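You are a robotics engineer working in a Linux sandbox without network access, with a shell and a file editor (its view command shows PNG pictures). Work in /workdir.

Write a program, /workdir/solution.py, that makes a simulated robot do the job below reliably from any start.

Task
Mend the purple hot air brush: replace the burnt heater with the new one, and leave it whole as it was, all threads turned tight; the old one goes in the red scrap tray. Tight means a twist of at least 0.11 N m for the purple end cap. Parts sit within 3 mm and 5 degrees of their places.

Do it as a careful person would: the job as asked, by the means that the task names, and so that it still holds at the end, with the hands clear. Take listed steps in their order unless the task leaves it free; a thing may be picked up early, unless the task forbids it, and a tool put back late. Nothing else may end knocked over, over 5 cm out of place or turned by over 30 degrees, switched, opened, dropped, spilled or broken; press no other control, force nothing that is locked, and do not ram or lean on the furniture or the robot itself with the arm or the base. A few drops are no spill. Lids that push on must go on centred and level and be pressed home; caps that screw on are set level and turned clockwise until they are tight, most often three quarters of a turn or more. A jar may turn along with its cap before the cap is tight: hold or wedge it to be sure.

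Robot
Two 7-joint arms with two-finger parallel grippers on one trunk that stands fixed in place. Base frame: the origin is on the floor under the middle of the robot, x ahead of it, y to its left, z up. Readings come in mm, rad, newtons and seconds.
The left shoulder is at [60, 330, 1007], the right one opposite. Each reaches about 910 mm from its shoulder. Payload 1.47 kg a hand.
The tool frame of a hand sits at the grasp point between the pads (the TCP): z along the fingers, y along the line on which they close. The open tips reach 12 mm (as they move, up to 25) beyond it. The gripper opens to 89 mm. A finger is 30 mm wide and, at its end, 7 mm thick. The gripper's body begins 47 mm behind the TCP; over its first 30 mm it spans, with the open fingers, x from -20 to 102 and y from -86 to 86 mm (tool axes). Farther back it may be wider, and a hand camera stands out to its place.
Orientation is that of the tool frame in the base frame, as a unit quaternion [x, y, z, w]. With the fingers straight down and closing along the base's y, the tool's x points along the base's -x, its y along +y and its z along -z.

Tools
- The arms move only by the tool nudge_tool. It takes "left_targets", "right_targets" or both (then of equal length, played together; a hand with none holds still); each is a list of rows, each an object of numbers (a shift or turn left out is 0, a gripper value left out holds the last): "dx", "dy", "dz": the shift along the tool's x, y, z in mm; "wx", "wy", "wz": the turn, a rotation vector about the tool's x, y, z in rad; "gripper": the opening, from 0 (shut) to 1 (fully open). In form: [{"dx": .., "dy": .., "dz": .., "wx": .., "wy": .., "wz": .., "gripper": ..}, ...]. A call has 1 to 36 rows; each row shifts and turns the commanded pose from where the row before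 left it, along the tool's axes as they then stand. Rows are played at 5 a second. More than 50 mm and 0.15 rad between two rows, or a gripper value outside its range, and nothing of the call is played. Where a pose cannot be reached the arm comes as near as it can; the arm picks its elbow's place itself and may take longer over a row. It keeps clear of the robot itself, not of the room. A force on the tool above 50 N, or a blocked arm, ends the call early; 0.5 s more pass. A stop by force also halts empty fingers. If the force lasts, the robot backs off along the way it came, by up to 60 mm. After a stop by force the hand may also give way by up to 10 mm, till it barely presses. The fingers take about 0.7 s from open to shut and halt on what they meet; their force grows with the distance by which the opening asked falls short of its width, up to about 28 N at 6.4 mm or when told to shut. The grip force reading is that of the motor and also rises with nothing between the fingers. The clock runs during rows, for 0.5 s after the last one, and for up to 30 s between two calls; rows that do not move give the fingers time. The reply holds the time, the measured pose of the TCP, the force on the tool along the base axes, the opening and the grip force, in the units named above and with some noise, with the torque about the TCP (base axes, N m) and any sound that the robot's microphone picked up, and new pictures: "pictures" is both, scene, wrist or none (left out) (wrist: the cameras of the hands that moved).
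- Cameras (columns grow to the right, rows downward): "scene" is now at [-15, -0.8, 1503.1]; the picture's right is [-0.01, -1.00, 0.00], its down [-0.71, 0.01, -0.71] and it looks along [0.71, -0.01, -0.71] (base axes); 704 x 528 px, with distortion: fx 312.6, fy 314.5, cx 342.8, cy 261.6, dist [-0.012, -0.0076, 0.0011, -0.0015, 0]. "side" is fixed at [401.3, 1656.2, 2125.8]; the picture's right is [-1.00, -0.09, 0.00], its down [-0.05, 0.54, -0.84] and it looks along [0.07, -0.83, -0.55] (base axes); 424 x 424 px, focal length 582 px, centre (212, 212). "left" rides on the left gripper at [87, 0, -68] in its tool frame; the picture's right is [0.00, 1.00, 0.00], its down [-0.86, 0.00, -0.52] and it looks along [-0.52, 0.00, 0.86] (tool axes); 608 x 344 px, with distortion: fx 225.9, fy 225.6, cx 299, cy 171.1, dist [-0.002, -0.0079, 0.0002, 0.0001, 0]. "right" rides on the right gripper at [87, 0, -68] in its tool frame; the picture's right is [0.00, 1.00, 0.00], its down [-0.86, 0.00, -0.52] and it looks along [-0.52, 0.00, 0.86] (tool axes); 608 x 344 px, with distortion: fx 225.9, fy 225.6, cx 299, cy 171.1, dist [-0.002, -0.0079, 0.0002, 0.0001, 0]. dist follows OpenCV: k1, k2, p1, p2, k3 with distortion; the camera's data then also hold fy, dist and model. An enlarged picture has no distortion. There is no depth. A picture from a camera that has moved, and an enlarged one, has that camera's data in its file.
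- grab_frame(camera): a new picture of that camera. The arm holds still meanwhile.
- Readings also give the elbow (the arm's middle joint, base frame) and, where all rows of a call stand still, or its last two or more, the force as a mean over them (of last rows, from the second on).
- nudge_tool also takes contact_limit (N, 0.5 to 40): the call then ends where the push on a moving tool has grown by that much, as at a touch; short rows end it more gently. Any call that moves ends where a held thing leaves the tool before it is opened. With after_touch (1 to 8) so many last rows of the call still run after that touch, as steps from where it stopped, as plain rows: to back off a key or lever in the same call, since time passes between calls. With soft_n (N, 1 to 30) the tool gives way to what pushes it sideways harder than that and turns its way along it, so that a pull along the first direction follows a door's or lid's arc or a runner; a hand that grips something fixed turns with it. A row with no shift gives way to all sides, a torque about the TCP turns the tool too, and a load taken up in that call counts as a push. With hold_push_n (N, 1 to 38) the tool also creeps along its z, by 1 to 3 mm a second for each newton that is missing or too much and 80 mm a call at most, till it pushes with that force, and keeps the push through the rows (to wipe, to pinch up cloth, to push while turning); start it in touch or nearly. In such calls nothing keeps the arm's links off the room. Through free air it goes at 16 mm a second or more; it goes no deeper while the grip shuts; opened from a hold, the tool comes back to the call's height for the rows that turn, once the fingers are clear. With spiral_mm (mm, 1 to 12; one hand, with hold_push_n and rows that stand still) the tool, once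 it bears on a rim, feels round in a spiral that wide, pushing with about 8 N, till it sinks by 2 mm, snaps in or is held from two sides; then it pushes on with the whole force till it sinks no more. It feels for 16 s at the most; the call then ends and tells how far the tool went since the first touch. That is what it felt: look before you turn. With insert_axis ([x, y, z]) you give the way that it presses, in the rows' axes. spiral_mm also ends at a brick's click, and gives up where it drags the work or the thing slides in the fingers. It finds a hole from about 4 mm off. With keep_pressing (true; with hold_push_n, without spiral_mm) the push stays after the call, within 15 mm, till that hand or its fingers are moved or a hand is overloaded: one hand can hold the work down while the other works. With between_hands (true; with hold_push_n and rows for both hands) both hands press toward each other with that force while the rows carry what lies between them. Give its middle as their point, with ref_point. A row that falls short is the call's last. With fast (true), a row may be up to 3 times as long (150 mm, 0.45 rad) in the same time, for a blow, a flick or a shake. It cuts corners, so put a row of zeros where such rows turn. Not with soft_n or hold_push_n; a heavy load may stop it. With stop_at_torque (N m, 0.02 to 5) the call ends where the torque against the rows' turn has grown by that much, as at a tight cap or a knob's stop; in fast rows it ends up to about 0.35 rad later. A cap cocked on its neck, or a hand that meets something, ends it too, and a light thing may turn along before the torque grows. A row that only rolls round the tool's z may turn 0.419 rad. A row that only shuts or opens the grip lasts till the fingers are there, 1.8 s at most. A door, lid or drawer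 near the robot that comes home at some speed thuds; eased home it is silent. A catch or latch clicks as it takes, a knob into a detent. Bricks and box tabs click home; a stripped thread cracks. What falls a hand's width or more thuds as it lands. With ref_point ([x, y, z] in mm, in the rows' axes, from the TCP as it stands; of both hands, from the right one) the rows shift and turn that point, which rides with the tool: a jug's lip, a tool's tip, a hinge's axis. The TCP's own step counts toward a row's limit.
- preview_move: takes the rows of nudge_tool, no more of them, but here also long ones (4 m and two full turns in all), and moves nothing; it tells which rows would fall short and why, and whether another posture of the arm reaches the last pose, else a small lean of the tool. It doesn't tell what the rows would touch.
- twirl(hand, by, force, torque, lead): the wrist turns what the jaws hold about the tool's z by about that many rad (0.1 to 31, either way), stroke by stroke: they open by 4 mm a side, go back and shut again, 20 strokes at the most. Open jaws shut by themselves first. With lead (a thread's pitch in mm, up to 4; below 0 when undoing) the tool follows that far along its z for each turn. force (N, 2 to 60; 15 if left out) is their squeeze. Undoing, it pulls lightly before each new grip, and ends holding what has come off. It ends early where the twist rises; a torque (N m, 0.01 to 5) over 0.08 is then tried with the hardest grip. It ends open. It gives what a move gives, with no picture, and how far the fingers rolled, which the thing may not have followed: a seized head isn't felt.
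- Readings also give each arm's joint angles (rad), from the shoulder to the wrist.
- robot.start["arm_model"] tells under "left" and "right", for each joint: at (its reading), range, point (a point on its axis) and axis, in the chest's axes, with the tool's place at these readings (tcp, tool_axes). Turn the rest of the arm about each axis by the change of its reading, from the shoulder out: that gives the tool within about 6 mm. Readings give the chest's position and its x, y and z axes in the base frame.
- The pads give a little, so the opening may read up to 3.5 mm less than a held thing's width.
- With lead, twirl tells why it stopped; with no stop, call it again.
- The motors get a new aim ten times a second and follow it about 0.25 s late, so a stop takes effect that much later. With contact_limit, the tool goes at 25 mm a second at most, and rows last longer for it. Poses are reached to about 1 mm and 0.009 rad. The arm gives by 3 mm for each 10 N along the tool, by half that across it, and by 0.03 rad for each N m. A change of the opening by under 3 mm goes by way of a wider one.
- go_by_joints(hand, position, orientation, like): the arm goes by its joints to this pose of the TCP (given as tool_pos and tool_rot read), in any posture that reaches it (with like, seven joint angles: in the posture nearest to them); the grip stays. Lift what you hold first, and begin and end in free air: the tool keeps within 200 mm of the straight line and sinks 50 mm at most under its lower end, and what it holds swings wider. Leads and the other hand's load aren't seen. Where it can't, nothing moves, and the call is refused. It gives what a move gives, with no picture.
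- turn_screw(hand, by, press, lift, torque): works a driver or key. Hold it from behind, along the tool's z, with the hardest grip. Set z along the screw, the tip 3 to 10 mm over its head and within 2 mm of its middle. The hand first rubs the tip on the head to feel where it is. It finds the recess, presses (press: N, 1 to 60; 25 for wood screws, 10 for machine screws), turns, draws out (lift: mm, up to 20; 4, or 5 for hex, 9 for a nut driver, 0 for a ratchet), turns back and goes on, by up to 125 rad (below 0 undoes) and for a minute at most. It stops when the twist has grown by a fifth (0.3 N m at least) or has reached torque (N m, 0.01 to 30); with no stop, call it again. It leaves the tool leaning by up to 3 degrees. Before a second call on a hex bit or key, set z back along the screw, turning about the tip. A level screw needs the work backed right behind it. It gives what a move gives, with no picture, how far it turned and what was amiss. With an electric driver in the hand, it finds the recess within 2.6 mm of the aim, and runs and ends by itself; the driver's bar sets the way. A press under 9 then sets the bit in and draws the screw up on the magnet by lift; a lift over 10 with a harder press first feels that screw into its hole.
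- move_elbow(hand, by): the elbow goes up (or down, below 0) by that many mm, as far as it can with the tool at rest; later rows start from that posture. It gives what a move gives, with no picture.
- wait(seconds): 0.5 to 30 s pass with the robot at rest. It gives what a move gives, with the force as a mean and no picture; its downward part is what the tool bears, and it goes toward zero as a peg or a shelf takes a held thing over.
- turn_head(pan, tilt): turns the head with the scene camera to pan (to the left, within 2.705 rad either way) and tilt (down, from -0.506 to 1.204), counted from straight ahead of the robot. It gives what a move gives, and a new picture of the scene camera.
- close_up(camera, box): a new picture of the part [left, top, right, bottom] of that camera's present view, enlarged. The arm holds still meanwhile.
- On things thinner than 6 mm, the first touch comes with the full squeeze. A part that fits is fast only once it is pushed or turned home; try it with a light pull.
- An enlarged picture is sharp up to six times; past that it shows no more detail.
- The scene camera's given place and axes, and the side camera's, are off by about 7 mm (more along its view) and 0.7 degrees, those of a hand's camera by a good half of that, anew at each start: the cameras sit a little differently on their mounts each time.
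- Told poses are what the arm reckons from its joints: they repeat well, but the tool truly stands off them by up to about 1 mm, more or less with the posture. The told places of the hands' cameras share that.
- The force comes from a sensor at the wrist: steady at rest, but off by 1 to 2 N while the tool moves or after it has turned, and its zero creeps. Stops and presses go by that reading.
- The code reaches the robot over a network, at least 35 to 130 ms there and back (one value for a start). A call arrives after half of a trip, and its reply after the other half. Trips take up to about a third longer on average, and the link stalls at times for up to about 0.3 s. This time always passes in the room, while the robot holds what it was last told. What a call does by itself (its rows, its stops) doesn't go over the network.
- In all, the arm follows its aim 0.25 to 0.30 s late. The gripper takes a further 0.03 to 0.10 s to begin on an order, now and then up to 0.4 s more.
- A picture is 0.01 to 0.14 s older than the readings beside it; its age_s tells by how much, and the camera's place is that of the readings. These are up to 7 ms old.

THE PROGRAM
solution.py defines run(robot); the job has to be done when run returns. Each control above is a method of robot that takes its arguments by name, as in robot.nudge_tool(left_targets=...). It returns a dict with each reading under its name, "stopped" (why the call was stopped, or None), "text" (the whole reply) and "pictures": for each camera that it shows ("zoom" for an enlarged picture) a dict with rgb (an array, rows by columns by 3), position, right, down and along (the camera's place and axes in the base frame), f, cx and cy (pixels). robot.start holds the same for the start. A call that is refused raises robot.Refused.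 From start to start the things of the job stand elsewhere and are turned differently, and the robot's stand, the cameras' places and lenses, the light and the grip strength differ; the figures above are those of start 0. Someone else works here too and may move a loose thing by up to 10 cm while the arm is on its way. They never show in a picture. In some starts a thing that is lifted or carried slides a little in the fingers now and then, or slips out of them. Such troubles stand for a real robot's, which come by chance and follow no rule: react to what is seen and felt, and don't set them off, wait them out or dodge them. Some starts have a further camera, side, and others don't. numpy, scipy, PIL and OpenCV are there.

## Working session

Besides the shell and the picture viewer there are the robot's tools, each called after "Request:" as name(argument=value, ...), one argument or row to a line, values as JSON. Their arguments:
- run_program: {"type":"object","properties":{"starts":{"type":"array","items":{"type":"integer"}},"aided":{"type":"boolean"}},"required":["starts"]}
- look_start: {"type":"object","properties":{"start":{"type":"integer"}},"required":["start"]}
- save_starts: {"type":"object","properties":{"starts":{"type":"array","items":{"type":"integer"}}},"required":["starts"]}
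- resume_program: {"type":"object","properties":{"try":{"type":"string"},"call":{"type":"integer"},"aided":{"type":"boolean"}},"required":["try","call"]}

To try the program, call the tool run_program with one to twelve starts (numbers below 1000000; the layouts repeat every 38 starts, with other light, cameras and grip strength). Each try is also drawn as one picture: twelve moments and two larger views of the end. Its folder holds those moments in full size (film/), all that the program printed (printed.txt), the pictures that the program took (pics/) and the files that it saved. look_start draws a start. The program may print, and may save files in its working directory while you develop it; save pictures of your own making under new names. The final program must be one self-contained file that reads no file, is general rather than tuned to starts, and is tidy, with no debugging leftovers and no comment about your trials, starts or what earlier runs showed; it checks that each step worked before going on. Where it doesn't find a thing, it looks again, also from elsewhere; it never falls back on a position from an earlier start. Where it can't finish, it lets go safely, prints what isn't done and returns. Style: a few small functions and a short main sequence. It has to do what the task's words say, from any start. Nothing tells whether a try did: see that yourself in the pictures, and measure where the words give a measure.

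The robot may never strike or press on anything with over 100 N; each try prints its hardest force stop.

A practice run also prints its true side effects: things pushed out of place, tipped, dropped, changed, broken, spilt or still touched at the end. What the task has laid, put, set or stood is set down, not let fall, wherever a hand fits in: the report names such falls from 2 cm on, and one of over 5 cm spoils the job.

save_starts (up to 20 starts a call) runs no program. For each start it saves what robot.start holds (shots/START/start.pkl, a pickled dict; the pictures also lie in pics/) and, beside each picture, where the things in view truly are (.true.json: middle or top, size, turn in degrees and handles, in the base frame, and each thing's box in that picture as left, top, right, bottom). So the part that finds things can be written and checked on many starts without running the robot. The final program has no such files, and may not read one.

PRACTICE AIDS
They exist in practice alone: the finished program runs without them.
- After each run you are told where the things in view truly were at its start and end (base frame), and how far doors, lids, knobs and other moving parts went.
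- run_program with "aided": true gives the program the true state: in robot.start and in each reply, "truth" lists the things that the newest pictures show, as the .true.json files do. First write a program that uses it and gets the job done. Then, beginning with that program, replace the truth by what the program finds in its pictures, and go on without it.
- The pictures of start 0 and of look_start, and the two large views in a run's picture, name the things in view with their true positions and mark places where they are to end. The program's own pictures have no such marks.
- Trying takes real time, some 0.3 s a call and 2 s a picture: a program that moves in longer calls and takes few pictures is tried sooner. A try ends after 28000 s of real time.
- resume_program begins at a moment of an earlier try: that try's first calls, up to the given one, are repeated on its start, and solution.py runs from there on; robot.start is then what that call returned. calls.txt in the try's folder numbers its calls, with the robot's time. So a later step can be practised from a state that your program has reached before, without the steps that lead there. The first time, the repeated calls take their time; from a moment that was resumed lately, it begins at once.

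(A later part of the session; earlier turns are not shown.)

```bash
cd /workdir; sed -n 1,360p dev/main.py
```

```text
"""Replace the burnt heater of a hot air brush that stands in its holder on a green mat.

Heater, mica sleeve, air diffuser and bristle barrel are threaded on a rod and held by the end cap.
Lengths are in mm and angles in degrees. A part's place is its foot, the middle of its lower end.
A hand's pose is (x, y, z, heading, tilt): the fingers point down and lean by tilt toward the
heading, which is the side of the hand that carries the camera.
"""
import itertools
import re
from contextlib import suppress
from dataclasses import dataclass, replace
from functools import partial

import cv2
import numpy as np
from scipy import ndimage
from scipy.optimize import least_squares, minimize
from scipy.spatial.transform import Rotation

EX, EY, UP = np.eye(3)
RISE, TURN = np.eye(5)[2:4]

TABLE, MAT, TRAY_FLOOR, TRAY_RIM, THREAD = 750, 762, 766, 792, 974  # heights over the floor
CRUISE = MAT + 105  # what travels sideways stays above this, and so above any part on the mat
PITCH = 0.8     # of the cap's thread
TIGHT = 0.16    # N m on the cap, with a margin over the 0.11 asked for
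MARGIN = 20     # that a travelling hand keeps from things
SLACK = 16      # by which the fingers open wider than a part
GIVE = 0.7      # mm by which the arm yields to a newton
LOOKOUTS = (-120, -120, 80), (-120, 150, 80), (-180, 0, 80)  # where a hand searches from, counted from the rod
SURE = 1.45     # how much better than usual a part must match where its place was not known

# Colours as the least and greatest hue, saturation and value; hues run from -40 to 320.
MAT_RGB = 88, 120, 105  # in neutral light
GREEN = (115, 0.14, 0.2), (195, 1, 1)
RED = (-20, 0.42, 0.2), (13, 1, 1)
PURPLE = (230, 0.14, 0.12), (305, 1, 1)
ORANGE = (10, 0.45, 0.25), (42, 1, 1)
TAN = (25, 0.12, 0.1), (90, 0.5, 1)
WHITE = (-40, 0, 0.4), (320, 0.22, 1)
GREY = (-40, 0, 0.15), (320, 0.2, 2)
DARK = (-40, 0, 0), (320, 1, 0.38)


class Setback(Exception):
    """A step did not work; it may be tried again."""


def require(condition, complaint):
    if not condition:
        raise Setback(complaint)


def cheapest(options, complaint):
    """What follows the least cost among tuples that begin with one."""
    cost, *choice = min(options, key=lambda option: option[0])
    require(cost < np.inf, complaint)
    return choice


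@dataclass(eq=False)
class Part:
    """A round part; heights count from its foot."""
    name: str
    profile: list       # (height, radius) along its outside
    rims: list          # (height, radius) of the circles that show as edges
    colour: tuple
    match: float        # least edge match at which it counts as seen
    width: float = 0    # between the fingers
    depth: float = 3    # of the tool's point under its top, when it is held
    seat: float = 0     # its foot on the brush, over the lower end of the rod's thread
    ignored: float = -1  # edges below this height are not fitted

    @property
    def length(self):
        return self.profile[-1][0]

    @property
    def radius(self):
        return max(self.width / 2, self.profile[0][1])


CAP = Part("end cap", [(0, 17.1), (18, 17.1), (25, 14.1)],
           [(0, 17.1), (19, 16.7), (25, 14.1)], PURPLE, 0.22, width=34, seat=2.5)
BARREL = Part("bristle barrel", [(0, 17.55), (100, 17.55)],
              [(0, 17.55), (100, 17.55), (100, 3.15)], DARK, 0.19, width=47, depth=20, seat=-100)
DIFFUSER = Part("air diffuser", [(0, 13.05), (9, 13.05), (15, 10.2)],
                [(0, 13.05), (9, 13.05), (15, 10.2), (15, 3.15)], ORANGE, 0.26, width=26, seat=-20)
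SLEEVE = Part("mica sleeve", [(0, 12.45), (76, 12.45)],
              [(0, 12.45), (76, 12.45), (76, 11.05)], TAN, 0.26, width=24, seat=-96)
HEATER = Part("new heater", [(0, 13.35), (4, 13.35), (4.1, 9.2), (66, 9.2), (76, 5.5)],
              [(0, 13.35), (4, 13.35), (76, 5.5), (76, 3.15)], WHITE, 0.26, width=19, seat=-100)
BURNT = replace(HEATER, name="burnt heater", colour=DARK)
TIP = Part("rod's thread", [(0.7, 2.45), (7, 2.45), (8, 1.45)], [(0.7, 2.45), (7, 2.45)], WHITE, 0.28)
# The shiny barrel mirrors the mat while it stands. Lying, it is grey, with a dark ring at its top.
LYING = {BARREL: replace(BARREL, colour=GREY, rims=BARREL.rims + [(97, 17.55)])}


# Seeing

def unit(vectors):
    return vectors / np.linalg.norm(vectors, axis=-1, keepdims=True)


def square_to(axes, vectors):
    """The directions at right angles to the axes that come nearest to the vectors."""
    return unit(np.cross(axes, np.cross(vectors, axes)))


def grid(low, high, step, height):
    """Level points between two corners, in rows along x and columns along y."""
    x, y = np.mgrid[low[0]:high[0]:step, low[1]:high[1]:step]
    return np.dstack([x, y, np.full(x.shape, float(height))])


class View:
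    """A picture with its camera."""

    def __init__(self, picture, mount_error):
        told = np.array([picture[key] for key in ("right", "down", "along")])
        self.eye = picture["position"] + mount_error[:3] @ told
        self.axes = Rotation.from_rotvec(mount_error[3:]).as_matrix() @ told
        self.picture, self.rgb, self.f = picture, picture["rgb"], picture["f"]
        self.size, self.gain = np.array(self.rgb.shape[1::-1]), 1

    def project(self, points):
        local = (points - self.eye) @ self.axes.T
        return (self.picture["cx"], self.picture["cy"]) + self.f * local[..., :2] / np.maximum(local[..., 2:], 1)

    def covers(self, points):
        pixels = self.project(points)
        return ((pixels > 0) & (pixels < self.size)).all(-1)

    def sample(self, image, points):
        """An image's values at a two-dimensional array of points."""
        return cv2.remap(image, self.project(points).astype(np.float32), None, cv2.INTER_LINEAR)

    def balanced(self, brush):
        """This view, with its colours corrected by the mat around the brush."""
        cells = grid(brush - (60, 200, 0), brush + (150, 200, 0), 6, MAT)
        self.gain = MAT_RGB / np.median(self.sample(self.rgb, cells)[self.covers(cells)], axis=0)
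        return self

    def mask(self, colour):
        hsv = cv2.cvtColor(np.float32(cv2.blur(self.rgb, (3, 3)) / 255 * self.gain), cv2.COLOR_RGB2HSV)
        hsv[..., 0] = (hsv[..., 0] + 40) % 360 - 40
        return ((hsv >= colour[0]) & (hsv <= colour[1])).all(2).astype(np.float32)

    def edges(self, point, blur):
        """The products gx gx, gx gy and gy gy of the colour gradients, blurred by so many mm at the point."""
        blur = max(0.8, blur * self.f / np.linalg.norm(point - self.eye))
        image = cv2.GaussianBlur(np.log(self.rgb.astype(np.float32) + 25), None, blur)
        gx, gy = (cv2.Sobel(image, -1, *order, scale=0.31 * blur) for order in ((1, 0), (0, 1)))
        return np.dstack([(gx * gx).sum(2), (gx * gy).sum(2), (gy * gy).sum(2)])


def outline(part, foot, axis, view):
    """Points on the part's visible edges, and the edges' directions."""
    side = np.cross(axis, view.eye - foot + 1e-3)
    distance, side = np.linalg.norm(side), unit(side)
    front = np.cross(side, axis)
    points, tangents = [], []
    for height, radius in part.rims:
        angle = np.linspace(0, 2 * np.pi, int(24 + 2 * radius), endpoint=False)[:, None]
        points.append(foot + height * axis + radius * (np.cos(angle) * front + np.sin(angle) * side))
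        tangents.append(np.cos(angle) * side - np.sin(angle) * front)
    for (low, radius), (high, upper) in zip(part.profile, part.profile[1:]):
        if radius == upper and distance > 2 * radius:
            heights = np.linspace(low, high, int(4 + (high - low) / 5))[:, None]
            cos = radius / distance
            for sin in np.sqrt(1 - cos ** 2) * np.array([-1, 1]):
                points.append(foot + heights * axis + radius * (cos * front + sin * side))
                tangents.append(np.tile(axis, (len(heights), 1)))
    points, tangents = np.vstack(points), np.vstack(tangents)
    sight = points - foot + np.geomspace(1, 110, 40)[:, None, None] * unit(view.eye - points)
    solid = np.interp(sight @ axis, *np.transpose(part.profile), left=0, right=0)
    shown = (np.linalg.norm(np.cross(sight, axis), axis=-1) > solid - 0.2).all(0)
    shown &= (points - foot) @ axis > part.ignored
    return points[shown], tangents[shown]


def edge_match(part, foot, axis, view, edges, hinge=EY):
    """A function that rates changes of the part's pose (a shift, and a lean in rad about its top) from 0 to 1."""
    points, tangents = outline(part, foot, axis, view)
    tx, ty = unit(view.project(points + 0.1 * tangents) - view.project(points)).T
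    normals = np.stack([ty * ty, -2 * tx * ty, tx * tx], 1)
    swing = np.cross(hinge, points - foot - part.length * axis)

    def rate(changes):
        g = view.sample(edges, points + changes[:, None, :3] + changes[:, None, 3:] * swing)
        across = np.abs((g * normals).sum(-1))
        edge = np.maximum(0, np.sqrt(across) - 1.5 * np.sqrt(np.abs(g[..., 0] + g[..., 2] - across)))
        return (edge / (edge + 0.15)).mean(1)
    return rate


def shift(direction, step, span):
    """A freedom for fit: one step as a change of pose, and how many to try either way."""
    return [*(step * direction), 0], int(span / step)


def lean(part, step, span):
    """A freedom for fit that swings the part's foot."""
    return [0, 0, 0, step / part.length], int(span / step)


def fit(part, foot, axis, views, freedoms, hinge=EY):
    """Fit the part's edges to the views; gives its foot, its axis and the match."""
    steps = np.array([step for step, _ in freedoms], float)
    trials = np.array(list(itertools.product(*(range(-n, n + 1) for _, n in freedoms))))
    for blur in (0.5, 0.3, 0.15):
        top = foot + part.length * axis
        rates = [edge_match(part, foot, axis, view, view.edges(top, blur), hinge) for view in views]

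        def match(counts):
            return np.mean([rate(counts @ steps) for rate in rates], axis=0)
        scores = np.concatenate([match(chunk) for chunk in np.array_split(trials, len(trials) // 2000 + 1)])
        simplex = trials[scores.argmax()] + 0.5 * np.eye(len(steps) + 1, len(steps), -1)
        best = minimize(lambda counts: -match(counts[None])[0], simplex[0], method="Nelder-Mead",
                        options=dict(initial_simplex=simplex, xatol=0.02, fatol=1e-4))
        change = best.x @ steps
        axis = Rotation.from_rotvec(hinge * change[3]).apply(axis)
        foot, trials = top + change[:3] - part.length * axis, np.zeros((1, len(steps)))
    return foot, axis, -best.fun


def see(part, foot, views, spread, rise=0):
    """The foot of the upright part, within spread sideways and rise in height of a guess, or None."""
    freedoms = [shift(EX, 1, spread), shift(EY, 1, spread)]
    if rise:
        freedoms.append(shift(UP, 1 if len(views) > 1 else 3, rise))
    foot, _, match = fit(part, foot, UP, views, freedoms)
    return foot if match > part.match else None


def lying_axis(part, yaw):
    taper = (part.profile[-2][1] - part.profile[0][1]) / part.length
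    return unit(np.array([np.cos(np.radians(yaw)), np.sin(np.radians(yaw)), taper]))


def fit_loose(part, foot, axis, views, mat):
    """Fit the part as it stands, on the mat or the table beside it, or as it lies either way round."""
    guesses, freedoms = [(foot, axis)], [shift(EX, 1, 6), shift(EY, 1, 6)]
    if axis[2] < 0.9:
        guesses.append((foot + part.length * axis * (1, 1, 0), axis * (-1, -1, 1)))
        freedoms = [shift(axis, 2, 14), shift(np.cross(UP, axis), 1.5, 14), shift(UP, 3, 15), lean(part, 2, 10)]
    elif (foot != foot.clip(*mat))[:2].any():
        ray = foot + part.length / 2 * UP - views[0].eye
        guesses.append((foot + (TABLE - MAT) * ray / ray[2], axis))
    return max((fit(part, *guess, views, freedoms, UP) for guess in guesses), key=lambda found: found[2])


def scan(part, axes, view, low, high):
    """Feet, axes and scores where a wide view looks like the part between two corners, the likeliest first."""
    edges, mask, found = view.edges(low, 0.5), view.mask(part.colour), []
    changes = np.array([(x, y, 0, 0) for x in range(-20, 20, 2) for y in range(-20, 20, 2)], float)
    probes = np.array([(along, aside) for aside in (-0.25, 0.25, -0.9, 0.9) for along in (0.2, 0.4, 0.6, 0.8, 0.95)])
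    for axis in axes:
        for tile in grid(low, high + 20, 40, MAT + (1 - axis[2]) * part.width / 2).reshape(-1, 3):
            points = tile + probes @ (part.length * axis, part.width * unit(np.cross(axis, view.eye - tile)))
            inside, beside = view.sample(mask, points + changes[:, None, :3]).reshape(len(changes), 2, -1).mean(2).T
            if inside.max() > 0.35 and view.covers(points).all():
                scores = (inside > 0.35) * (edge_match(part, tile, axis, view, edges)(changes) + (inside - beside) / 4)
                found.append((tile + changes[scores.argmax(), :3], axis, scores.max()))
    return sorted((guess for guess in found if guess[2] > 0.4), key=lambda guess: -guess[2])


class Camera:
    def __init__(self, robot, name):
        self.robot, self.name = robot, name
        self.told = robot.start["pictures"][name]
        self.mount_error = np.zeros(6)

    def look(self, points, margin):
        """A close-up of the points, with so many mm around them."""
        view, points = View(self.told, self.mount_error), np.reshape(points, (-1, 3))
        pixels = view.project(points)
        extent = np.ptp(pixels, axis=0) + 2 * margin * view.f / np.linalg.norm(points - view.eye, axis=1).min()
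        size = view.size * np.clip((extent / view.size).max(), 1 / 6, 1)
        corner = np.clip((pixels.min(0) + pixels.max(0) - size) / 2, 0, view.size - size)
        reply = self.robot.close_up(camera=self.name, box=[int(edge) for edge in (*corner, *(corner + size))])
        return View(reply["pictures"]["zoom"], self.mount_error)

    def look_at(self, part, foot, spread, axis=UP):
        return self.look([foot, foot + part.length * axis], part.width / 2 + spread)

    def find(self, part, foot, spread, rise=0):
        return see(part, foot, [self.look_at(part, foot, spread + 4)], spread, rise)

    def calibrate(self, views, cap, doubt, spread=20):
        """Learn how the camera sits on its mount from views of the cap, known to within doubt; gives its foot."""
        feet = [see(CAP, cap, [view], spread, 12) for view in views]
        seen = [(view.picture, view.axes @ (foot + 15 * UP - view.eye))
                for view, foot in zip(views, feet) if foot is not None]
        require(len(seen) > 0.7 * len(views), f"the {self.name} camera does not see the end cap")

        def misfit(guess):
            terms = [(guess[:3] - cap) / (doubt, doubt, 0.3), guess[3:6] / 4, guess[6:] / 0.007]
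            for picture, middle in seen:
                view, ray = View(picture, guess[3:]), unit(middle)
                error = view.axes @ (guess[:3] + 15 * UP - view.eye) - middle
                terms += [np.cross(error, ray) / 0.3, [error @ ray * 135 ** 2 / (middle @ middle)]]
            return np.concatenate(terms)
        best = least_squares(misfit, np.r_[cap, self.mount_error], loss="soft_l1", f_scale=2).x
        self.mount_error = best[3:]
        return best[:3]


# Moving

def attitude(poses):
    """The tool's axes at one pose or several."""
    heading, tilt = poses[..., 3], poses[..., 4]
    return Rotation.from_euler("xyz", np.stack([180 + 0 * tilt, -tilt, heading], -1), degrees=True).as_matrix()


def fingertips(tilt):
    """How far the tilted fingers reach below the tool's point."""
    return 25 * np.cos(np.radians(tilt)) + 15 * np.sin(np.radians(abs(tilt)))


def grasp_pose(part, foot, heading, tilt, back=0):
    """Where a hand holds the part by its upper end, with the fingertips above its foot, or so much farther back."""
    pose = np.r_[foot + max(part.length - part.depth, fingertips(tilt) + 3) * UP, heading, tilt]
    return pose - np.r_[back * attitude(pose)[:, 2], 0, 0]


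def lying_grips(part, foot, axis):
    """Poses in which a hand can hold the lying part, each with the tilt at which it can stand the part up, or None."""
    yaw, table = np.degrees(np.arctan2(axis[1], axis[0])), foot[2] - part.radius
    for half_turns, tilt in itertools.product(range(-2, 3), (-30, -20, 0, 20, 40, 55, 62)):
        upright = tilt + (-90 if half_turns % 2 else 90)
        for height in max(part.length - 24, fingertips(upright) + 3), part.length / 4:
            pose = np.r_[(foot + height * axis)[:2], table + fingertips(tilt) + 2, yaw + 180 * half_turns, tilt]
            yield pose, upright if -40 < upright < 75 and height > part.length / 2 else None


class Hand:
    POSTURE = [1.1, 0.5, -1.1, 1.5, 0.5, 1.3, 0.0]  # joint angles in rad

    def __init__(self, robot, side):
        self.robot, self.side = robot, side
        self.sign = 1 if side == "left" else -1
        self.shoulder = np.array([60, 330 * self.sign, 1007])
        self.home = np.array([320, 430 * self.sign, 1120, 0, 10.0])
        self.camera = Camera(robot, side)
        self.load = self.hold = None  # the part in the fingers; its foot and axis in the tool's frame
        self.latched = False          # whether the load was heard to snap into a catch, and not to pop out again
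        self.origin = self.aim = self.tool(robot.start)
        self.read(robot.start)

    def tool(self, reply):
        return np.array(reply[self.side + "_tool_pos"]), Rotation.from_quat(reply[self.side + "_tool_rot"]).as_matrix()

    def read(self, reply):
        self.position, self.axes = self.tool(reply)
        self.width = reply[self.side + "_gripper_width"]
        self.force = np.array(reply[self.side + "_contact_force"])
        self.twist = reply[self.side + "_torque"][2]
        self.roll = self.sign * np.degrees(reply[self.side + "_joint angles"][6])
```

```bash
cd /workdir; sed -n 360,720p dev/main.py
```

```text
        self.roll = self.sign * np.degrees(reply[self.side + "_joint angles"][6])
        for sound in re.findall("heard:.*(snap|pop)", reply["text"]):
            self.latched = sound == "snap"
        first, turn = self.robot.start["pictures"][self.side], self.axes @ self.origin[1].T
        self.camera.told = dict(first, position=self.position + turn @ (first["position"] - self.origin[0]),
                                **{key: turn @ first[key] for key in ("right", "down", "along")})
        return reply

    def nudge(self, rows, **options):
        """Play rows; tells whether they ran to their end."""
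        return not self.read(self.robot.nudge_tool(**{self.side + "_targets": rows}, **options))["stopped"]

    def azimuth(self, points):
        return np.degrees(np.arctan2(points[..., 1] - self.shoulder[1], points[..., 0] - self.shoulder[0]))

    @property
    def pose(self):
        """The commanded pose, its heading counted the way that the wrist has turned."""
        _, pitch, heading = Rotation.from_matrix(self.aim[1]).as_euler("xyz", degrees=True)
        turns = round((self.azimuth(self.position) + self.roll - heading) / 360)
        return np.r_[self.aim[0], heading + 360 * turns, -pitch]

    @property
    def foot(self):
        return self.position + self.axes @ self.hold[0]

    @property
    def unloaded(self):
        """Where the tool would be if nothing pushed on it."""
        return self.position - GIVE * self.force * (np.linalg.norm(self.force) > 2.5)

    def move(self, goal, step=40, **options):
        """Go straight to a pose in rows of at most step; tells whether nothing stopped the hand."""
        change = goal - self.pose
        count = int(max(np.linalg.norm(change[:3]) / step, np.hypot(*change[3:]) / (20 if "fast" in options else 7)))
        rows, (position, axes) = [], self.aim
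        for pose in np.linspace(self.pose, goal, count + 2)[1:]:
            row = *((pose[:3] - position) @ axes), *Rotation.from_matrix(axes.T @ attitude(pose)).as_rotvec()
            rows.append(dict(zip(("dx", "dy", "dz", "wx", "wy", "wz"), map(float, row))))
            position, axes = pose[:3], attitude(pose)
        free = all(self.nudge(rows[first:first + 36], **options) for first in range(0, len(rows), 36))
        reached = self.unloaded if free else self.position
        trust = 0.3 if free and np.linalg.norm(reached - position) < 2 else 1
        self.aim = (position + trust * (reached - position),
                    Rotation.from_matrix([axes, self.axes]).mean([1 - trust, trust]).as_matrix())
        if self.load and self.width < 5:
            lost, self.load = self.load, None
            raise Setback(f"the {lost.name} slipped out of the fingers")
        return free

    def go(self, goal, step=40, **options):
        """Move, and make sure that the hand gets there."""
        for _ in range(2):
            require(self.move(goal, step, **options), f"the {self.side} hand was stopped on its way")
            if np.linalg.norm(self.position - goal[:3]) < 2:
                return
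        require(np.linalg.norm(self.position - goal[:3]) < 6, f"the {self.side} hand fell short")

    def unwind(self, pose):
        """Go to the pose in a posture that is far from the joints' limits; tells whether the arm could."""
        try:
            self.read(self.robot.go_by_joints(hand=self.side, position=pose[:3].tolist(), like=self.POSTURE,
                                              orientation=Rotation.from_matrix(attitude(pose)).as_quat().tolist()))
        except self.robot.Refused:
            return False
        self.aim = self.position, self.axes
        return True

    def open(self, width):
        self.load = None
        self.nudge([dict(gripper=width / 89)])

    def close_on(self, part, foot, axis=UP):
        self.nudge([dict(gripper=0)])
        if abs(self.width - part.width) > 4:
            self.open(part.width + SLACK)
            raise Setback(f"the fingers missed the {part.name}")
        self.load, self.latched = part, False
        self.hold = np.array([foot - self.position, axis]) @ self.axes * (1, 0, 1)

    def check_load(self):
        """See how the part sits in the fingers; it may have slid."""
        part, foot, axis, hinge = self.load, self.foot, self.axes @ self.hold[1], self.axes[:, 1]
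        views, ahead = [self.camera.look_at(part, foot, 14, axis)], np.cross(hinge, axis)
        kept = fit(part, foot, axis, views, [shift(hinge, 1, 1), shift(ahead, 1, 2)])
        slid = fit(part, foot, axis, views, [shift(hinge, 1, 0), shift(ahead, 1, 12), shift(axis, 3, 15),
                                             lean(part, 1.5, part.length / 5)], hinge)
        foot, axis, _ = slid if slid[2] > kept[2] + 0.1 else kept
        self.hold = np.array([foot - self.position, axis]) @ self.axes * (1, 0, 1)

    def placing(self, foot, heading):
        """The pose that holds the load upright with its foot there."""
        pose = np.r_[foot, heading, np.degrees(np.arctan2(self.hold[1, 0], -self.hold[1, 2]))]
        return pose - np.r_[attitude(pose) @ self.hold[0], 0, 0]

    def lower(self, by, push=3.5, step=1.5):
        """Go down slowly until something pushes back; tells whether it did."""
        return not self.move(self.pose - by * RISE, step, contact_limit=push)

    def touch_down(self, pose):
        """Go down to about this pose, until the hand meets the table."""
        self.go(pose + 8 * RISE, 4, contact_limit=6)
        self.lower(16)

    def feel_for_hole(self):
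        self.move(self.pose + 2 * RISE)
        self.nudge([{}] * 3, hold_push_n=8, spiral_mm=5, insert_axis=(-UP @ self.axes).tolist())
        self.aim = self.unloaded, self.axes
        self.ease()

    def ease(self):
        """Stop pushing."""
        self.move(np.r_[self.position, self.pose[3:]])

    def lift(self, by, pull):
        """Raise the load unless that takes more than the pull; tells whether it came free."""
        return self.move(self.pose + 8 * RISE, pull / 7, contact_limit=pull) and \
            self.move(self.pose + max(by - 8, 0) * RISE, 5, contact_limit=pull)

    def press_home(self):
        """Press the load into its catch; where no snap is heard, try it with a pull."""
        self.lower(10, 8, 0.7)
        self.ease()
        if not self.latched:
            require(not self.lift(8, 3), f"the {self.load.name} has not snapped in")
            self.lower(10, 8, 0.7)
            self.ease()

    def wring(self, heading):
        """Turn the load clockwise in small steps until it resists, and let go; gives the twist that it bore."""
        part, foot = self.load, self.foot
        self.open(part.width + SLACK)  # the sensor's zero drifts as the hand turns, so twists count from the open hand
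        twists = [self.twist]
        self.close_on(part, foot)
        while self.pose[3] > heading + 6 and min(twists[-2:]) < twists[0] + TIGHT:
            self.move(self.pose - 6 * TURN)
            twists.append(self.twist)
        self.open(part.width + SLACK)
        return twists[-1] - self.twist

    def forearm(self, poses):
        """Where the wrist and the raised elbow are at these poses."""
        along, elbow = attitude(poses)[..., 2], np.zeros(3)
        flange = poses[..., :3] - 247 * along - self.shoulder
        for _ in range(2):
            wrist = flange + 76 * square_to(along, elbow - flange)
            stretch = np.linalg.norm(wrist, axis=-1, keepdims=True)
            cos = np.clip((stretch ** 2 + 298 ** 2 - 351 ** 2) / (2 * 298 * stretch), -1, 1)
            elbow = 298 * (cos * unit(wrist) + np.sqrt(1 - cos ** 2) * square_to(wrist, UP))
        return wrist + self.shoulder, elbow + self.shoulder

    def spare_reach(self, poses):
        """How much farther the arm could stretch, or its wrist turn or straighten, at these poses."""
        wrist, elbow = self.forearm(poses)
        bend = np.degrees(np.arccos((unit(wrist - elbow) * attitude(poses)[..., 2]).sum(-1)))
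        return np.min([643 - np.linalg.norm(wrist - self.shoulder, axis=-1),
                       140 - np.abs(poses[..., 3] - self.azimuth(poses)), bend - 15], axis=0)

    def balls(self, poses, opening):
        """For each pose the centres of balls that cover the forearm, the hand and its load; and their radii."""
        bars = [((x, -y, z), (x, y, z), radius) for x, y, z, radius in (
            (0, opening / 2, 11, 15), (0, opening / 2 + 12, -17, 16), (0, 36 + 0.38 * opening, -50, 18),  # fingers
            (3, 28, -72, 26), (0, 16, -105, 38), (-36, 15, -102, 22))]                                    # body
        bars += [((89, 0, -84), (86, 0, -108), 19), ((86, 0, -112), (30, 0, -112), 15),                   # camera
                 ((0, 0, -180), (0, 0, -260), 55)]                                                        # wrist
        if self.load:
            radius = self.load.radius
            bars.append(((1, radius) @ self.hold, (1, self.load.length) @ self.hold, radius))
        axes = attitude(poses)
        bars = [(*(poses[:, :3] + axes @ end for end in ends), radius) for *ends, radius in bars]
        bars.append((*self.forearm(poses), 80))
        return np.hstack([np.linspace(a, b, 7, axis=1) for a, b, _ in bars]), np.repeat([bar[2] for bar in bars], 7)


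def route(start, goal, clearance):
    """Poses that lead from start to goal, as clear of things as those two allow."""
    ends = np.array([start, goal])
    gaps = clearance(ends)
    slopes = 0.1 - gaps.clip(max=0) / 100  # at which the wanted gap grows away from the ends

    def free(a, b):
        poses = np.linspace(a, b, int(np.linalg.norm(b - a) / 8) + 2)
        wanted = (gaps + slopes * np.linalg.norm(poses[:, None] - ends, axis=2)).min(1)
        return (clearance(poses) > np.minimum(wanted, MARGIN) - 2).all()

    require(gaps[1] > 2, "there is no room for the hand")
    if free(start, goal):
        return [goal]
    low, high = ends.min(0) - (150, 150, 0, 20, 0), ends.max(0) + (100, 150, 100, 20, 0)
    vias = np.random.default_rng(0).uniform(low, high, (800, 5))
    vias = vias[clearance(vias) > gaps.min().clip(2, MARGIN)]
    firsts, lasts = ([via for via in vias if free(end, via)] for end in ends)
    ways = np.reshape([(start, a, b, goal) for a in firsts for b in lasts], (-1, 4, 5))
    for way in ways[np.argsort(np.linalg.norm(np.diff(ways, axis=1), axis=2).sum(1))][:5000]:
        if free(way[1], way[2]):
            return way[2:] if (way[1] == way[2]).all() else way[1:]
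    raise Setback("there is no clear way for the hand")


# The job

class Bench:
    """What is known of the bench, and the steps of the repair."""

    def __init__(self, robot):
        self.robot = robot
        self.hands = [Hand(robot, "left"), Hand(robot, "right")]
        self.head = Camera(robot, "scene")
        self.rod = None     # the lower end of the rod's thread
        self.mat = None     # its least and greatest corner
        self.feet = {}      # of the parts whose place is known
        self.turn = 0       # the hands' preferred heading, off the arm's line
        self.tried = []     # grips on lying parts
        self.lookouts = itertools.cycle(LOOKOUTS)

    def hands_near(self, point):
        return sorted(self.hands, key=lambda hand: np.linalg.norm(point - hand.shoulder))

    @property
    def main(self):
        """The hand that does the fine work on the brush."""
        return self.hands_near(self.rod)[0]

    def seat(self, part):
        return self.rod + part.seat * UP

    def on_rod(self, points):
        return np.linalg.norm((points - self.rod)[..., :2], axis=-1).min() < 20

    def shift_rod(self, rod):
        self.feet.update({part: foot + rod - self.rod for part, foot in self.feet.items() if self.on_rod(foot)})
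        self.rod = rod

    # Finding things

    def find_brush(self):
        """Look for a purple cap over a barrel that is not, a purple handle and the green mat."""
        cells = grid((380, -450), (900, 450), 3, 0)
        pan, tilt = self.robot.start["head pan, tilt"]
        for turn in (0, 0.4, -0.4):
            self.head.told = self.robot.turn_head(pan=pan + turn, tilt=tilt)["pictures"]["scene"]
            view = self.head.look([cells + MAT * UP, cells + (THREAD + 30) * UP], 0)
            purple, green = view.mask(PURPLE), view.mask(GREEN)
            probes = [(purple, y, THREAD + z) for y in (-9, 9) for z in (6, 14, 22, -130, -145)]
            probes += [(1 - purple, y, THREAD + z) for y, z in ((-28, 14), (28, 14), (0, 50), (0, -35), (0, -70))]
            probes += [(green, y, MAT) for y in (-70, -45, 45, 70)]
            score = np.mean([view.sample(mask, cells + (0, y, z)) for mask, y, z in probes], axis=0)
            guess = cells.reshape(-1, 3)[ndimage.gaussian_filter(score, 1.5).argmax()] + THREAD * UP
            cap = self.head.find(CAP, guess, 20) if score.max() > 0.7 else None
            if cap is not None:
                return cap
        raise Setback("the brush is not in sight")

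    def patch(self, colour, height):
        """Cells around the brush, and which of them the head sees in large patches of that colour."""
        cells = grid(self.rod - (170, 400, 0), self.rod + (270, 400, 0), 4, height)
        view = self.head.look(cells, 0).balanced(self.rod)
        labels, _ = ndimage.label(ndimage.binary_opening(view.sample(view.mask(colour), cells) > 0.5))
        sizes = np.bincount(labels[np.abs(cells[..., 1] - self.rod[1]) < 270], minlength=labels.max() + 1)
        return cells, (labels > 0) & (sizes[labels] > 200)

    def find_mat(self):
        cells, green = self.patch(GREEN, MAT)
        require(green.sum() > 3000, "the mat is not in sight")
        return np.array([cells[green].min(0), cells[green].max(0)])

    def find_tray(self):
        cells, red = self.patch(RED, (TRAY_FLOOR + TRAY_RIM) / 2)
        require(red.sum() > 400, "the scrap tray is not in sight")
        return np.r_[cv2.minEnclosingCircle(cells[red][:, :2].astype(np.float32))[0], TRAY_FLOOR]

    def free_spot(self, hand):
        """A bare place on the mat, best on that hand's side, with room for the hand around it."""
        cells, bare = self.patch(GREEN, MAT)
        room = [4 * ndimage.distance_transform_edt(bare), np.linalg.norm((cells - self.rod)[..., :2], axis=2) / 3]
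        room += [np.linalg.norm(cells - foot, axis=2) / 2 for foot in self.feet.values()]
        room += [np.abs(cells[..., 1] - corner[1]) / 1.4 for corner in self.mat]
        room.append(np.where(hand.sign * (cells[..., 1] - self.rod[1]) > 0, 44, 33))
        room = np.min(room, axis=0).ravel()
        best = (room - 0.03 * np.linalg.norm(cells - hand.shoulder, axis=2).ravel()).argmax()
        require(room[best] > 28, "there is no free place on the mat")
        return cells.reshape(-1, 3)[best]

    def views_from(self, hand, position, attitudes, points, margin):
        """Close-ups from a position, at the attitudes (heading off the arm's line, tilt) or the nearest in reach."""
        hand.open(80)
        poses = np.array([np.r_[position, hand.azimuth(position) + turn, tilt]
                          for turn in range(-90, 91, 10) for tilt in range(0, 61, 5)])
        cramped, views = 10 * np.maximum(MARGIN - self.clearance(hand, poses), 0), []
        for turn, tilt in attitudes:
            costs = cramped + np.abs(poses[:, 3:] - (hand.azimuth(position) + turn, tilt)) @ (1, 1.5)
            self.travel(hand, poses[costs.argmin()])
            views.append(hand.camera.look(points, margin))
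        return views

    def sight_rod(self):
        """Measure the rod's tip, unless the cap hides it, for the brush shifts in its holder; gives the views."""
        ends = self.rod - 25 * UP, self.rod + 25 * UP
        views = self.views_from(self.main, self.rod + 72 * UP, [(-60, 0), (60, 0)], ends, 21)
        rod = see(TIP, self.rod + 2 * UP, views, 12, 5)
        if rod is not None:
            self.shift_rod(rod)
        return views

    def find_on_rod(self, part):
        views = self.sight_rod()
        return see(replace(part, ignored=part.length - 26, match=0.22), self.seat(part) + 6 * UP, views, 4, 10)

    def search(self, part, axes):
        """Look for a part from several places over the mat; gives its foot and axis, or None."""
        hand, region = self.main, self.mat + ((-110, -20, 0), (20, 20, 0))
        for offset in itertools.islice(self.lookouts, len(LOOKOUTS)):
            position = self.rod + offset
            view, = self.views_from(hand, position, [(-hand.azimuth(position), 35)], region, 80)
            guesses = [(foot, axis, score) for foot, axis, score in scan(part, axes, view.balanced(self.rod), *region)
                       if not self.on_rod(np.linspace(view.eye, foot))  # hidden by the brush
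                       and all(np.linalg.norm(foot - other) > 20 for other in self.feet.values())]
            found = []
            for foot, axis, score in guesses[:4]:
                foot, axis, match = fit_loose(part, foot, axis, [hand.camera.look_at(part, foot, 14, axis)], self.mat)
                if match > SURE * part.match:
                    found.append((foot, axis, score + match))
            if found:
                return max(found, key=lambda guess: guess[2])[:2]
        return None

    def note(self, part, foot):
        """Keep where a part was seen, or forget its place if it was not."""
        self.feet.pop(part, None)
        require(foot is not None, f"the {part.name} is not where it should be")
        self.feet[part] = foot
        return foot

    def seek(self, part):
        """The part's foot and axis; unless they are known, it is sought standing, then on the rod, then lying."""
        if part in self.feet:
            return self.feet[part], UP
        standing = self.search(part, [UP])
        foot = standing[0] if standing else self.find_on_rod(part)
        if foot is not None:
            return self.note(part, foot), UP
        lying = self.search(LYING.get(part, part), [lying_axis(part, yaw) for yaw in range(0, 360, 8)])
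        require(lying, f"the {part.name} is nowhere in sight")
        return lying

    def locate(self, part):
        """Where the part stands; if it lies, it is stood up first."""
        foot, axis = self.seek(part)
        return foot if axis is UP else self.stand_up(part, foot, axis)

    def in_tray(self, part):
        foot, axis = self.seek(part)
        self.clear_hands()
        return np.linalg.norm((foot + part.length / 2 * axis - self.find_tray())[:2]) < 55

    # Getting about

    def clearance(self, hand, poses, grasping=None):
        """For each pose the least gap between the hand and the things around it; less than MARGIN out of reach."""
        centres, radii = hand.balls(poses, grasping.width + SLACK if grasping else hand.width)
        x, y, z = centres.transpose(2, 0, 1)
```

```bash
cd /workdir; sed -n 720,1040p dev/main.py
```

```text
        x, y, z = centres.transpose(2, 0, 1)
        posts = [(self.rod + 8 * UP, 3), (self.rod - 100 * UP, 22), (self.rod - 170 * UP, 30)]  # rod, handle, holder
        posts += [(foot + part.length * UP, part.width / 2) for part, foot in self.feet.items() if part is not grasping]
        aside, over = np.stack([(np.hypot(x - top[0], y - top[1]) - radius, z - top[2]) for top, radius in posts], 1)
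        gaps = list(np.where((aside > 0) & (over > 0), np.hypot(aside, over), np.maximum(aside, over)))
        low, high = self.mat[0] - 35, self.mat[1] + 35  # a wall stands behind the mat, the leaflet to its right
        gaps += [high[0] - x, np.max([y - low[1], low[0] - x, z - MAT - 270], axis=0)]
        if not grasping:
            gaps.append(z - CRUISE + MARGIN)
        return np.minimum((np.min(gaps, axis=0) - radii).min(1), MARGIN + 2 * hand.spare_reach(poses))

    def above(self, hand, pose):
        """The pose raised until the hand and its load are clear."""
        lifts = np.arange(0, 180, 3)
        gaps = self.clearance(hand, pose + np.outer(lifts, RISE))
        return pose + lifts[(np.minimum(gaps, MARGIN) - 0.1 * lifts).argmax()] * RISE

    def travel(self, hand, goal):
        """Rise clear and go to where the goal lies straight below, with the other hand out of the way."""
        if goal is not hand.home:
            self.rest(next(other for other in self.hands if other is not hand))
        start = self.above(hand, hand.pose)
        if start[2] > hand.pose[2]:
            require(hand.move(start, 15), f"the {hand.side} hand cannot rise")
        for pose in route(hand.pose, self.above(hand, goal), lambda poses: self.clearance(hand, poses)):
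            hand.go(pose)

    def rest(self, hand):
        if np.linalg.norm(hand.pose - hand.home) > 10:
            if self.mat is not None:
                self.travel(hand, hand.home)
            if not hand.unwind(hand.home):
                hand.unwind(hand.home + (180, 0, 0, 0, 55))  # a flipped wrist turns back where it is straight
            hand.go(hand.home, contact_limit=15)  # a guarded move also zeroes the force sensor

    def best_pose(self, hand, part, foot, pose_at):
        """The cost and pose of the best heading for handling the part there: roomy, and near the arm's line."""
        turns = np.arange(-150, 151, 5)
        poses = np.array([pose_at(hand.azimuth(self.rod) + turn) for turn in turns])
        if self.on_rod(foot):
            gaps, clear = np.full(len(poses), MARGIN), self.rod[2] + TIP.length + MARGIN
        else:
            gaps, clear = self.clearance(hand, poses, part), CRUISE
        costs = 0.03 * np.abs(turns - self.turn) + 0.2 * np.maximum(15 - gaps, 0) ** 2
        spare = np.minimum(hand.spare_reach(poses), hand.spare_reach(poses + (clear + 4 - foot[2]) * RISE))
        costs[(gaps < 3) | (spare < 0)] = np.inf
        return costs.min(), poses[costs.argmin()]

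    def choose_grasp(self, part, foot, target):
        """The hand and pose to take the part with, if possible such that it can be brought to the target."""
        usual, backs = (20, (0, 9)) if part.length > 30 else (0, (0,))
        hands, options = self.hands_near(target), []
        for hand, tilt, back in itertools.product(hands, range(-10, usual + 31, 10), backs):
            cost, pose = self.best_pose(hand, part, foot, partial(grasp_pose, part, foot, tilt=tilt, back=back))
            onward, _ = self.best_pose(hand, part, target, partial(grasp_pose, part, target, tilt=tilt, back=back))
            cost += min(onward, 20) + 0.2 * abs(tilt - usual) + 0.5 * back + 15 * hands.index(hand)
            options.append((cost, hand, pose))
        return cheapest(options, f"no hand can get at the {part.name}")

    def choose_righting(self, part, foot, axis, spots):
        """The hand and pose to take the lying part with, a spot for it, and whether that grip can stand it up."""
        options = []
        for hand, (pose, upright), spot in itertools.product(self.hands, lying_grips(part, foot, axis), spots):
            gap = min(self.clearance(hand, pose[None], part)[0], MARGIN)
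            cost = 0.02 * np.linalg.norm(spot - hand.shoulder) - gap if gap > 5 else np.inf
            cost += 50 * sum(np.linalg.norm(pose - earlier) < 12 for earlier in self.tried)
            options.append((cost + 40 + 0.1 * abs(pose[4]), hand, pose, spot, False))
            if upright is not None:
                onward, _ = self.best_pose(hand, part, spot, partial(grasp_pose, part, spot - 20 * UP, tilt=upright))
                options.append((cost + onward + 0.1 * upright, hand, pose, spot, True))
        return cheapest(options, f"no hand can get at the lying {part.name}")

    # Handling parts

    def pick(self, part, target):
        """Take hold of a part, on the rod or wherever it stands, and free it; gives the hand."""
        threaded = self.on_rod(self.locate(part))
        if threaded and part is CAP:
            return self.unscrew_cap()
        self.sight_rod()
        hand, pose = self.choose_grasp(part, self.feet[part], target)
        hand.open(part.width + SLACK)
        self.travel(hand, pose)
        height = hand.pose[2] - pose[2]
        if not threaded:
            pose = self.centre(hand, part, pose + height * RISE, 10) - height * RISE
        hand.go(pose, 4, contact_limit=6)
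        if not threaded:
            self.centre(hand, part, pose, 5)
        hand.close_on(part, self.feet.pop(part))
        require(self.draw_off(hand), f"the {part.name} sticks")
        return hand

    def centre(self, hand, part, pose, spread):
        """Look at a loose part again, for it may have been moved, and shift the hand to match; gives its pose."""
        foot = self.feet[part]
        offset = self.note(part, hand.camera.find(part, foot, spread)) - foot
        pose = pose + np.r_[offset, 0, 0]
        if np.linalg.norm(pose[:2] - hand.position[:2]) > 1:
            hand.go(pose, contact_limit=6)
        return pose

    def draw_off(self, hand, pull=12):
        """Lift the load, and clear of the rod if it is on it; tells whether it came free."""
        return hand.lift(self.on_rod(hand.foot) * (self.rod[2] + TIP.length + 8 - hand.foot[2]), pull)

    def bring(self, hand, foot):
        """Carry the load until it hangs upright a little over that place."""
        cost, pose = self.best_pose(hand, hand.load, foot, lambda heading: hand.placing(foot, heading))
        require(cost < np.inf, f"the {hand.load.name} cannot be brought to its place in this grip")
        self.travel(hand, pose)
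        height = hand.pose[2] - pose[2]
        hand.check_load()
        hand.go(hand.placing(foot + height * UP, pose[3]))
        hand.move(hand.placing(foot + 8 * UP, pose[3]), 4, contact_limit=5)

    def let_go(self, hand):
        part, foot = hand.load, hand.foot
        hand.open(part.width + SLACK)
        self.feet[part] = foot
        hand.go(self.above(hand, hand.pose), 15)

    def set_down(self, hand, spot):
        part = hand.load
        self.bring(hand, spot)
        touched = hand.lower(25)
        require(touched and hand.foot[2] < spot[2] + 13, f"the {part.name} did not come to stand")
        self.let_go(hand)
        return self.note(part, hand.camera.find(part, spot, 12))

    def lay_down(self, hand, spot):
        """Lay the load at a spot, along the preferred heading; gives its foot and axis."""
        part, axis = hand.load, hand.hold[1]
        pose = np.r_[spot[:2], MAT + fingertips(hand.pose[4]), hand.azimuth(spot) + self.turn, hand.pose[4]]
        pose[:2] -= (attitude(pose) @ ((1, part.length / 2) @ hand.hold))[:2]
        self.travel(hand, pose)
        hand.touch_down(pose)
        hand.open(part.width + SLACK)
        return hand.foot, hand.axes @ axis

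    def stand_up(self, part, foot, axis):
        """Take a lying part and set it down upright, after laying it in a better place if need be; gives its foot."""
        self.rest(self.main)
        spots = [self.free_spot(hand) for hand in self.hands]
        for _ in range(2):
            ends = np.array([foot, foot + part.length * axis])
            views = self.views_from(self.hands_near(foot)[0], ends.mean(0) + 110 * UP, [(-60, 10), (60, 10)], ends, 45)
            foot, axis, match = fit_loose(LYING.get(part, part), foot, axis, views, self.mat)
            require(match > SURE * part.match, f"the {part.name} does not lie where it seemed to")
            hand, pose, spot, rightable = self.choose_righting(part, foot, axis, spots)
            self.tried.append(pose)
            hand.open(part.width + SLACK)
            self.travel(hand, pose)
            hand.touch_down(pose)
            hand.go(hand.pose + 2.5 * RISE)
            hand.close_on(part, foot, axis)
            if rightable:
                return self.set_down(hand, spot)
            foot, axis = self.lay_down(hand, spot)
        raise Setback(f"the {part.name} cannot be stood up")

    def thread(self, hand):
        """Lower the load over the rod onto its seat, feeling for the hole where it catches."""
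        part = hand.load
        seat = self.seat(part)[2]
        self.bring(hand, self.rod + TIP.length * UP)
        for attempt in range(5):
            if attempt > 1:
                hand.feel_for_hole()
            touched = hand.lower(hand.foot[2] - seat + (14 if attempt else 7), 8 if attempt else 4, 2)
            if hand.latched:
                return
            if hand.foot[2] > seat + 3:
                hand.check_load()
            if hand.foot[2] < seat + 3:
                require(touched, f"the {part.name} did not meet its seat")
                return
        raise Setback(f"the {part.name} does not go onto the rod")

    def stroke(self, hand):
        """The tilt and the two headings between which the hand can turn the cap."""
        for tilt in (0, 10, 20, 30):
            headings = [heading for heading in hand.azimuth(self.rod) + np.arange(-135, 136, 15)
                        if hand.spare_reach(grasp_pose(CAP, self.rod + 12 * UP, heading, tilt)) > 0]
            if len(headings) > 6:
                return tilt, headings[0], headings[-1]
        raise Setback("the end cap is out of reach")

    def cap_grips(self, direction):
        """Grip the cap again and again; gives the poses to turn it to, anticlockwise for direction 1."""
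        hand, foot = self.main, self.locate(CAP)
        tilt, *ends = self.stroke(hand)
        first, last = ends[::direction]
        hand.open(CAP.width + SLACK)
        self.travel(hand, grasp_pose(CAP, foot, np.mean(ends), tilt + 10))
        hand.go(grasp_pose(CAP, foot + 4 * UP, np.mean(ends), tilt), 4, contact_limit=6)
        for _ in range(int(7 * 360 / np.ptp(ends))):
            foot = np.r_[foot[:2], self.note(CAP, hand.camera.find(CAP, foot, 4, 3))[2]]
            hand.go(grasp_pose(CAP, foot + 2 * UP, first, tilt), fast=True)
            hand.close_on(CAP, foot)
            yield hand.pose + (last - first) * (TURN + PITCH / 360 * RISE)
            hand.open(CAP.width + SLACK)
        raise Setback("the end cap turns without end")

    def unscrew_cap(self):
        """Turn the cap until it lifts off; gives the hand that holds it."""
        hand = self.main
        for pose in self.cap_grips(1):
            hand.move(pose, fast=True)
            if self.draw_off(hand, 6):
                del self.feet[CAP]
                return hand

    def tighten_cap(self):
        """Run the cap down, and wring it tight."""
        hand = self.main
        for strokes, pose in enumerate(self.cap_grips(-1)):
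            if not hand.move(pose, hold_push_n=4, stop_at_torque=TIGHT / 2) and hand.wring(pose[3]) > TIGHT:
                require(strokes > 1, "the end cap jams at the start of its thread")
                return

    # The steps

    def clear_hands(self):
        """Stand whatever a hand still holds on the mat, and take the hands away."""
        for hand in self.hands:
            if hand.load and self.draw_off(hand, 6):
                self.set_down(hand, self.free_spot(hand))
            elif hand.load:
                self.let_go(hand)
            self.rest(hand)

    def survey(self):
        """Find the brush and the mat, and calibrate the cameras on the end cap."""
        self.rod = self.find_brush()
        self.mat = self.find_mat()
        self.feet = {part: self.seat(part) for part in (CAP, BARREL, DIFFUSER, SLEEVE, BURNT)}
        cap = see(CAP, self.rod, self.views_from(self.main, self.rod + 90 * UP, [(0, 35)], self.rod, 90), 66, 6)
        require(cap is not None, "the end cap is not where the head saw it")
        self.shift_rod(np.r_[cap[:2], THREAD])
        attitudes = (0, 35), (-90, 0), (0, 0), (90, 0)
        for hand, doubt in zip(self.hands_near(self.rod), (20, 0.7)):
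            views = self.views_from(hand, self.rod + 72 * UP, attitudes, self.rod + 12 * UP, 36)
            cap = hand.camera.calibrate(views, self.rod, doubt)
            if hand is self.main:
                self.shift_rod(cap)
        self.rest(hand)
        self.head.calibrate([self.head.look_at(CAP, self.rod, 40)], self.rod, 0.3, 66)
        self.mat = self.find_mat()

    def take_off(self, part):
        spot = self.free_spot(self.main)
        if self.on_rod(self.locate(part)):
            self.set_down(self.pick(part, spot), spot)

    def scrap(self, part):
        if not self.in_tray(part):
            tray = self.find_tray()
            self.set_down(self.pick(part, tray), tray)
            require(self.in_tray(part), f"the {part.name} is not in the tray")

    def put_on(self, part):
        hand = self.pick(part, self.seat(part))
        self.thread(hand)
        if part is HEATER:
            hand.press_home()
        self.let_go(hand)
        foot = self.note(part, self.find_on_rod(part))
        require(np.linalg.norm(foot - self.seat(part)) < 4, f"the {part.name} is not on its seat")
        if part is CAP:
            self.tighten_cap()

    def give_up(self):
        """Put what the hands hold down where they are, and raise them."""
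        for hand in self.hands:
            with suppress(Setback, self.robot.Refused):
                if hand.load:
                    hand.lower(hand.foot[2] - TABLE)
                    self.let_go(hand)

    def persist(self, step, *parts):
        """Try a step until it works, each time with empty hands and from other sides; tells whether it did."""
        for self.turn in (0, 0, 0, 60, -60, 0, 90, -90):
            try:
                self.clear_hands()
                step(*parts)
                return True
            except (Setback, self.robot.Refused) as reason:
                print(f"Setback: {reason}.")
        return False


def describe(step, *parts):
    return " ".join([step.__name__.replace("_", " "), *(f"the {part.name}" for part in parts)])


def run(robot):
    bench = Bench(robot)
    steps = [(bench.survey,), (bench.locate, HEATER),
             *((bench.take_off, part) for part in (CAP, BARREL, DIFFUSER, SLEEVE)),
             (bench.scrap, BURNT),
             *((bench.put_on, part) for part in (HEATER, SLEEVE, DIFFUSER, BARREL, CAP))]
    while steps and bench.persist(*steps[0]):
        steps.pop(0)
    if not bench.persist(bench.clear_hands):
        steps.append((bench.clear_hands,))
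        bench.give_up()
    print("Not done: " + "; ".join(describe(*step) for step in steps) + "." if steps else "The brush is mended.")
```

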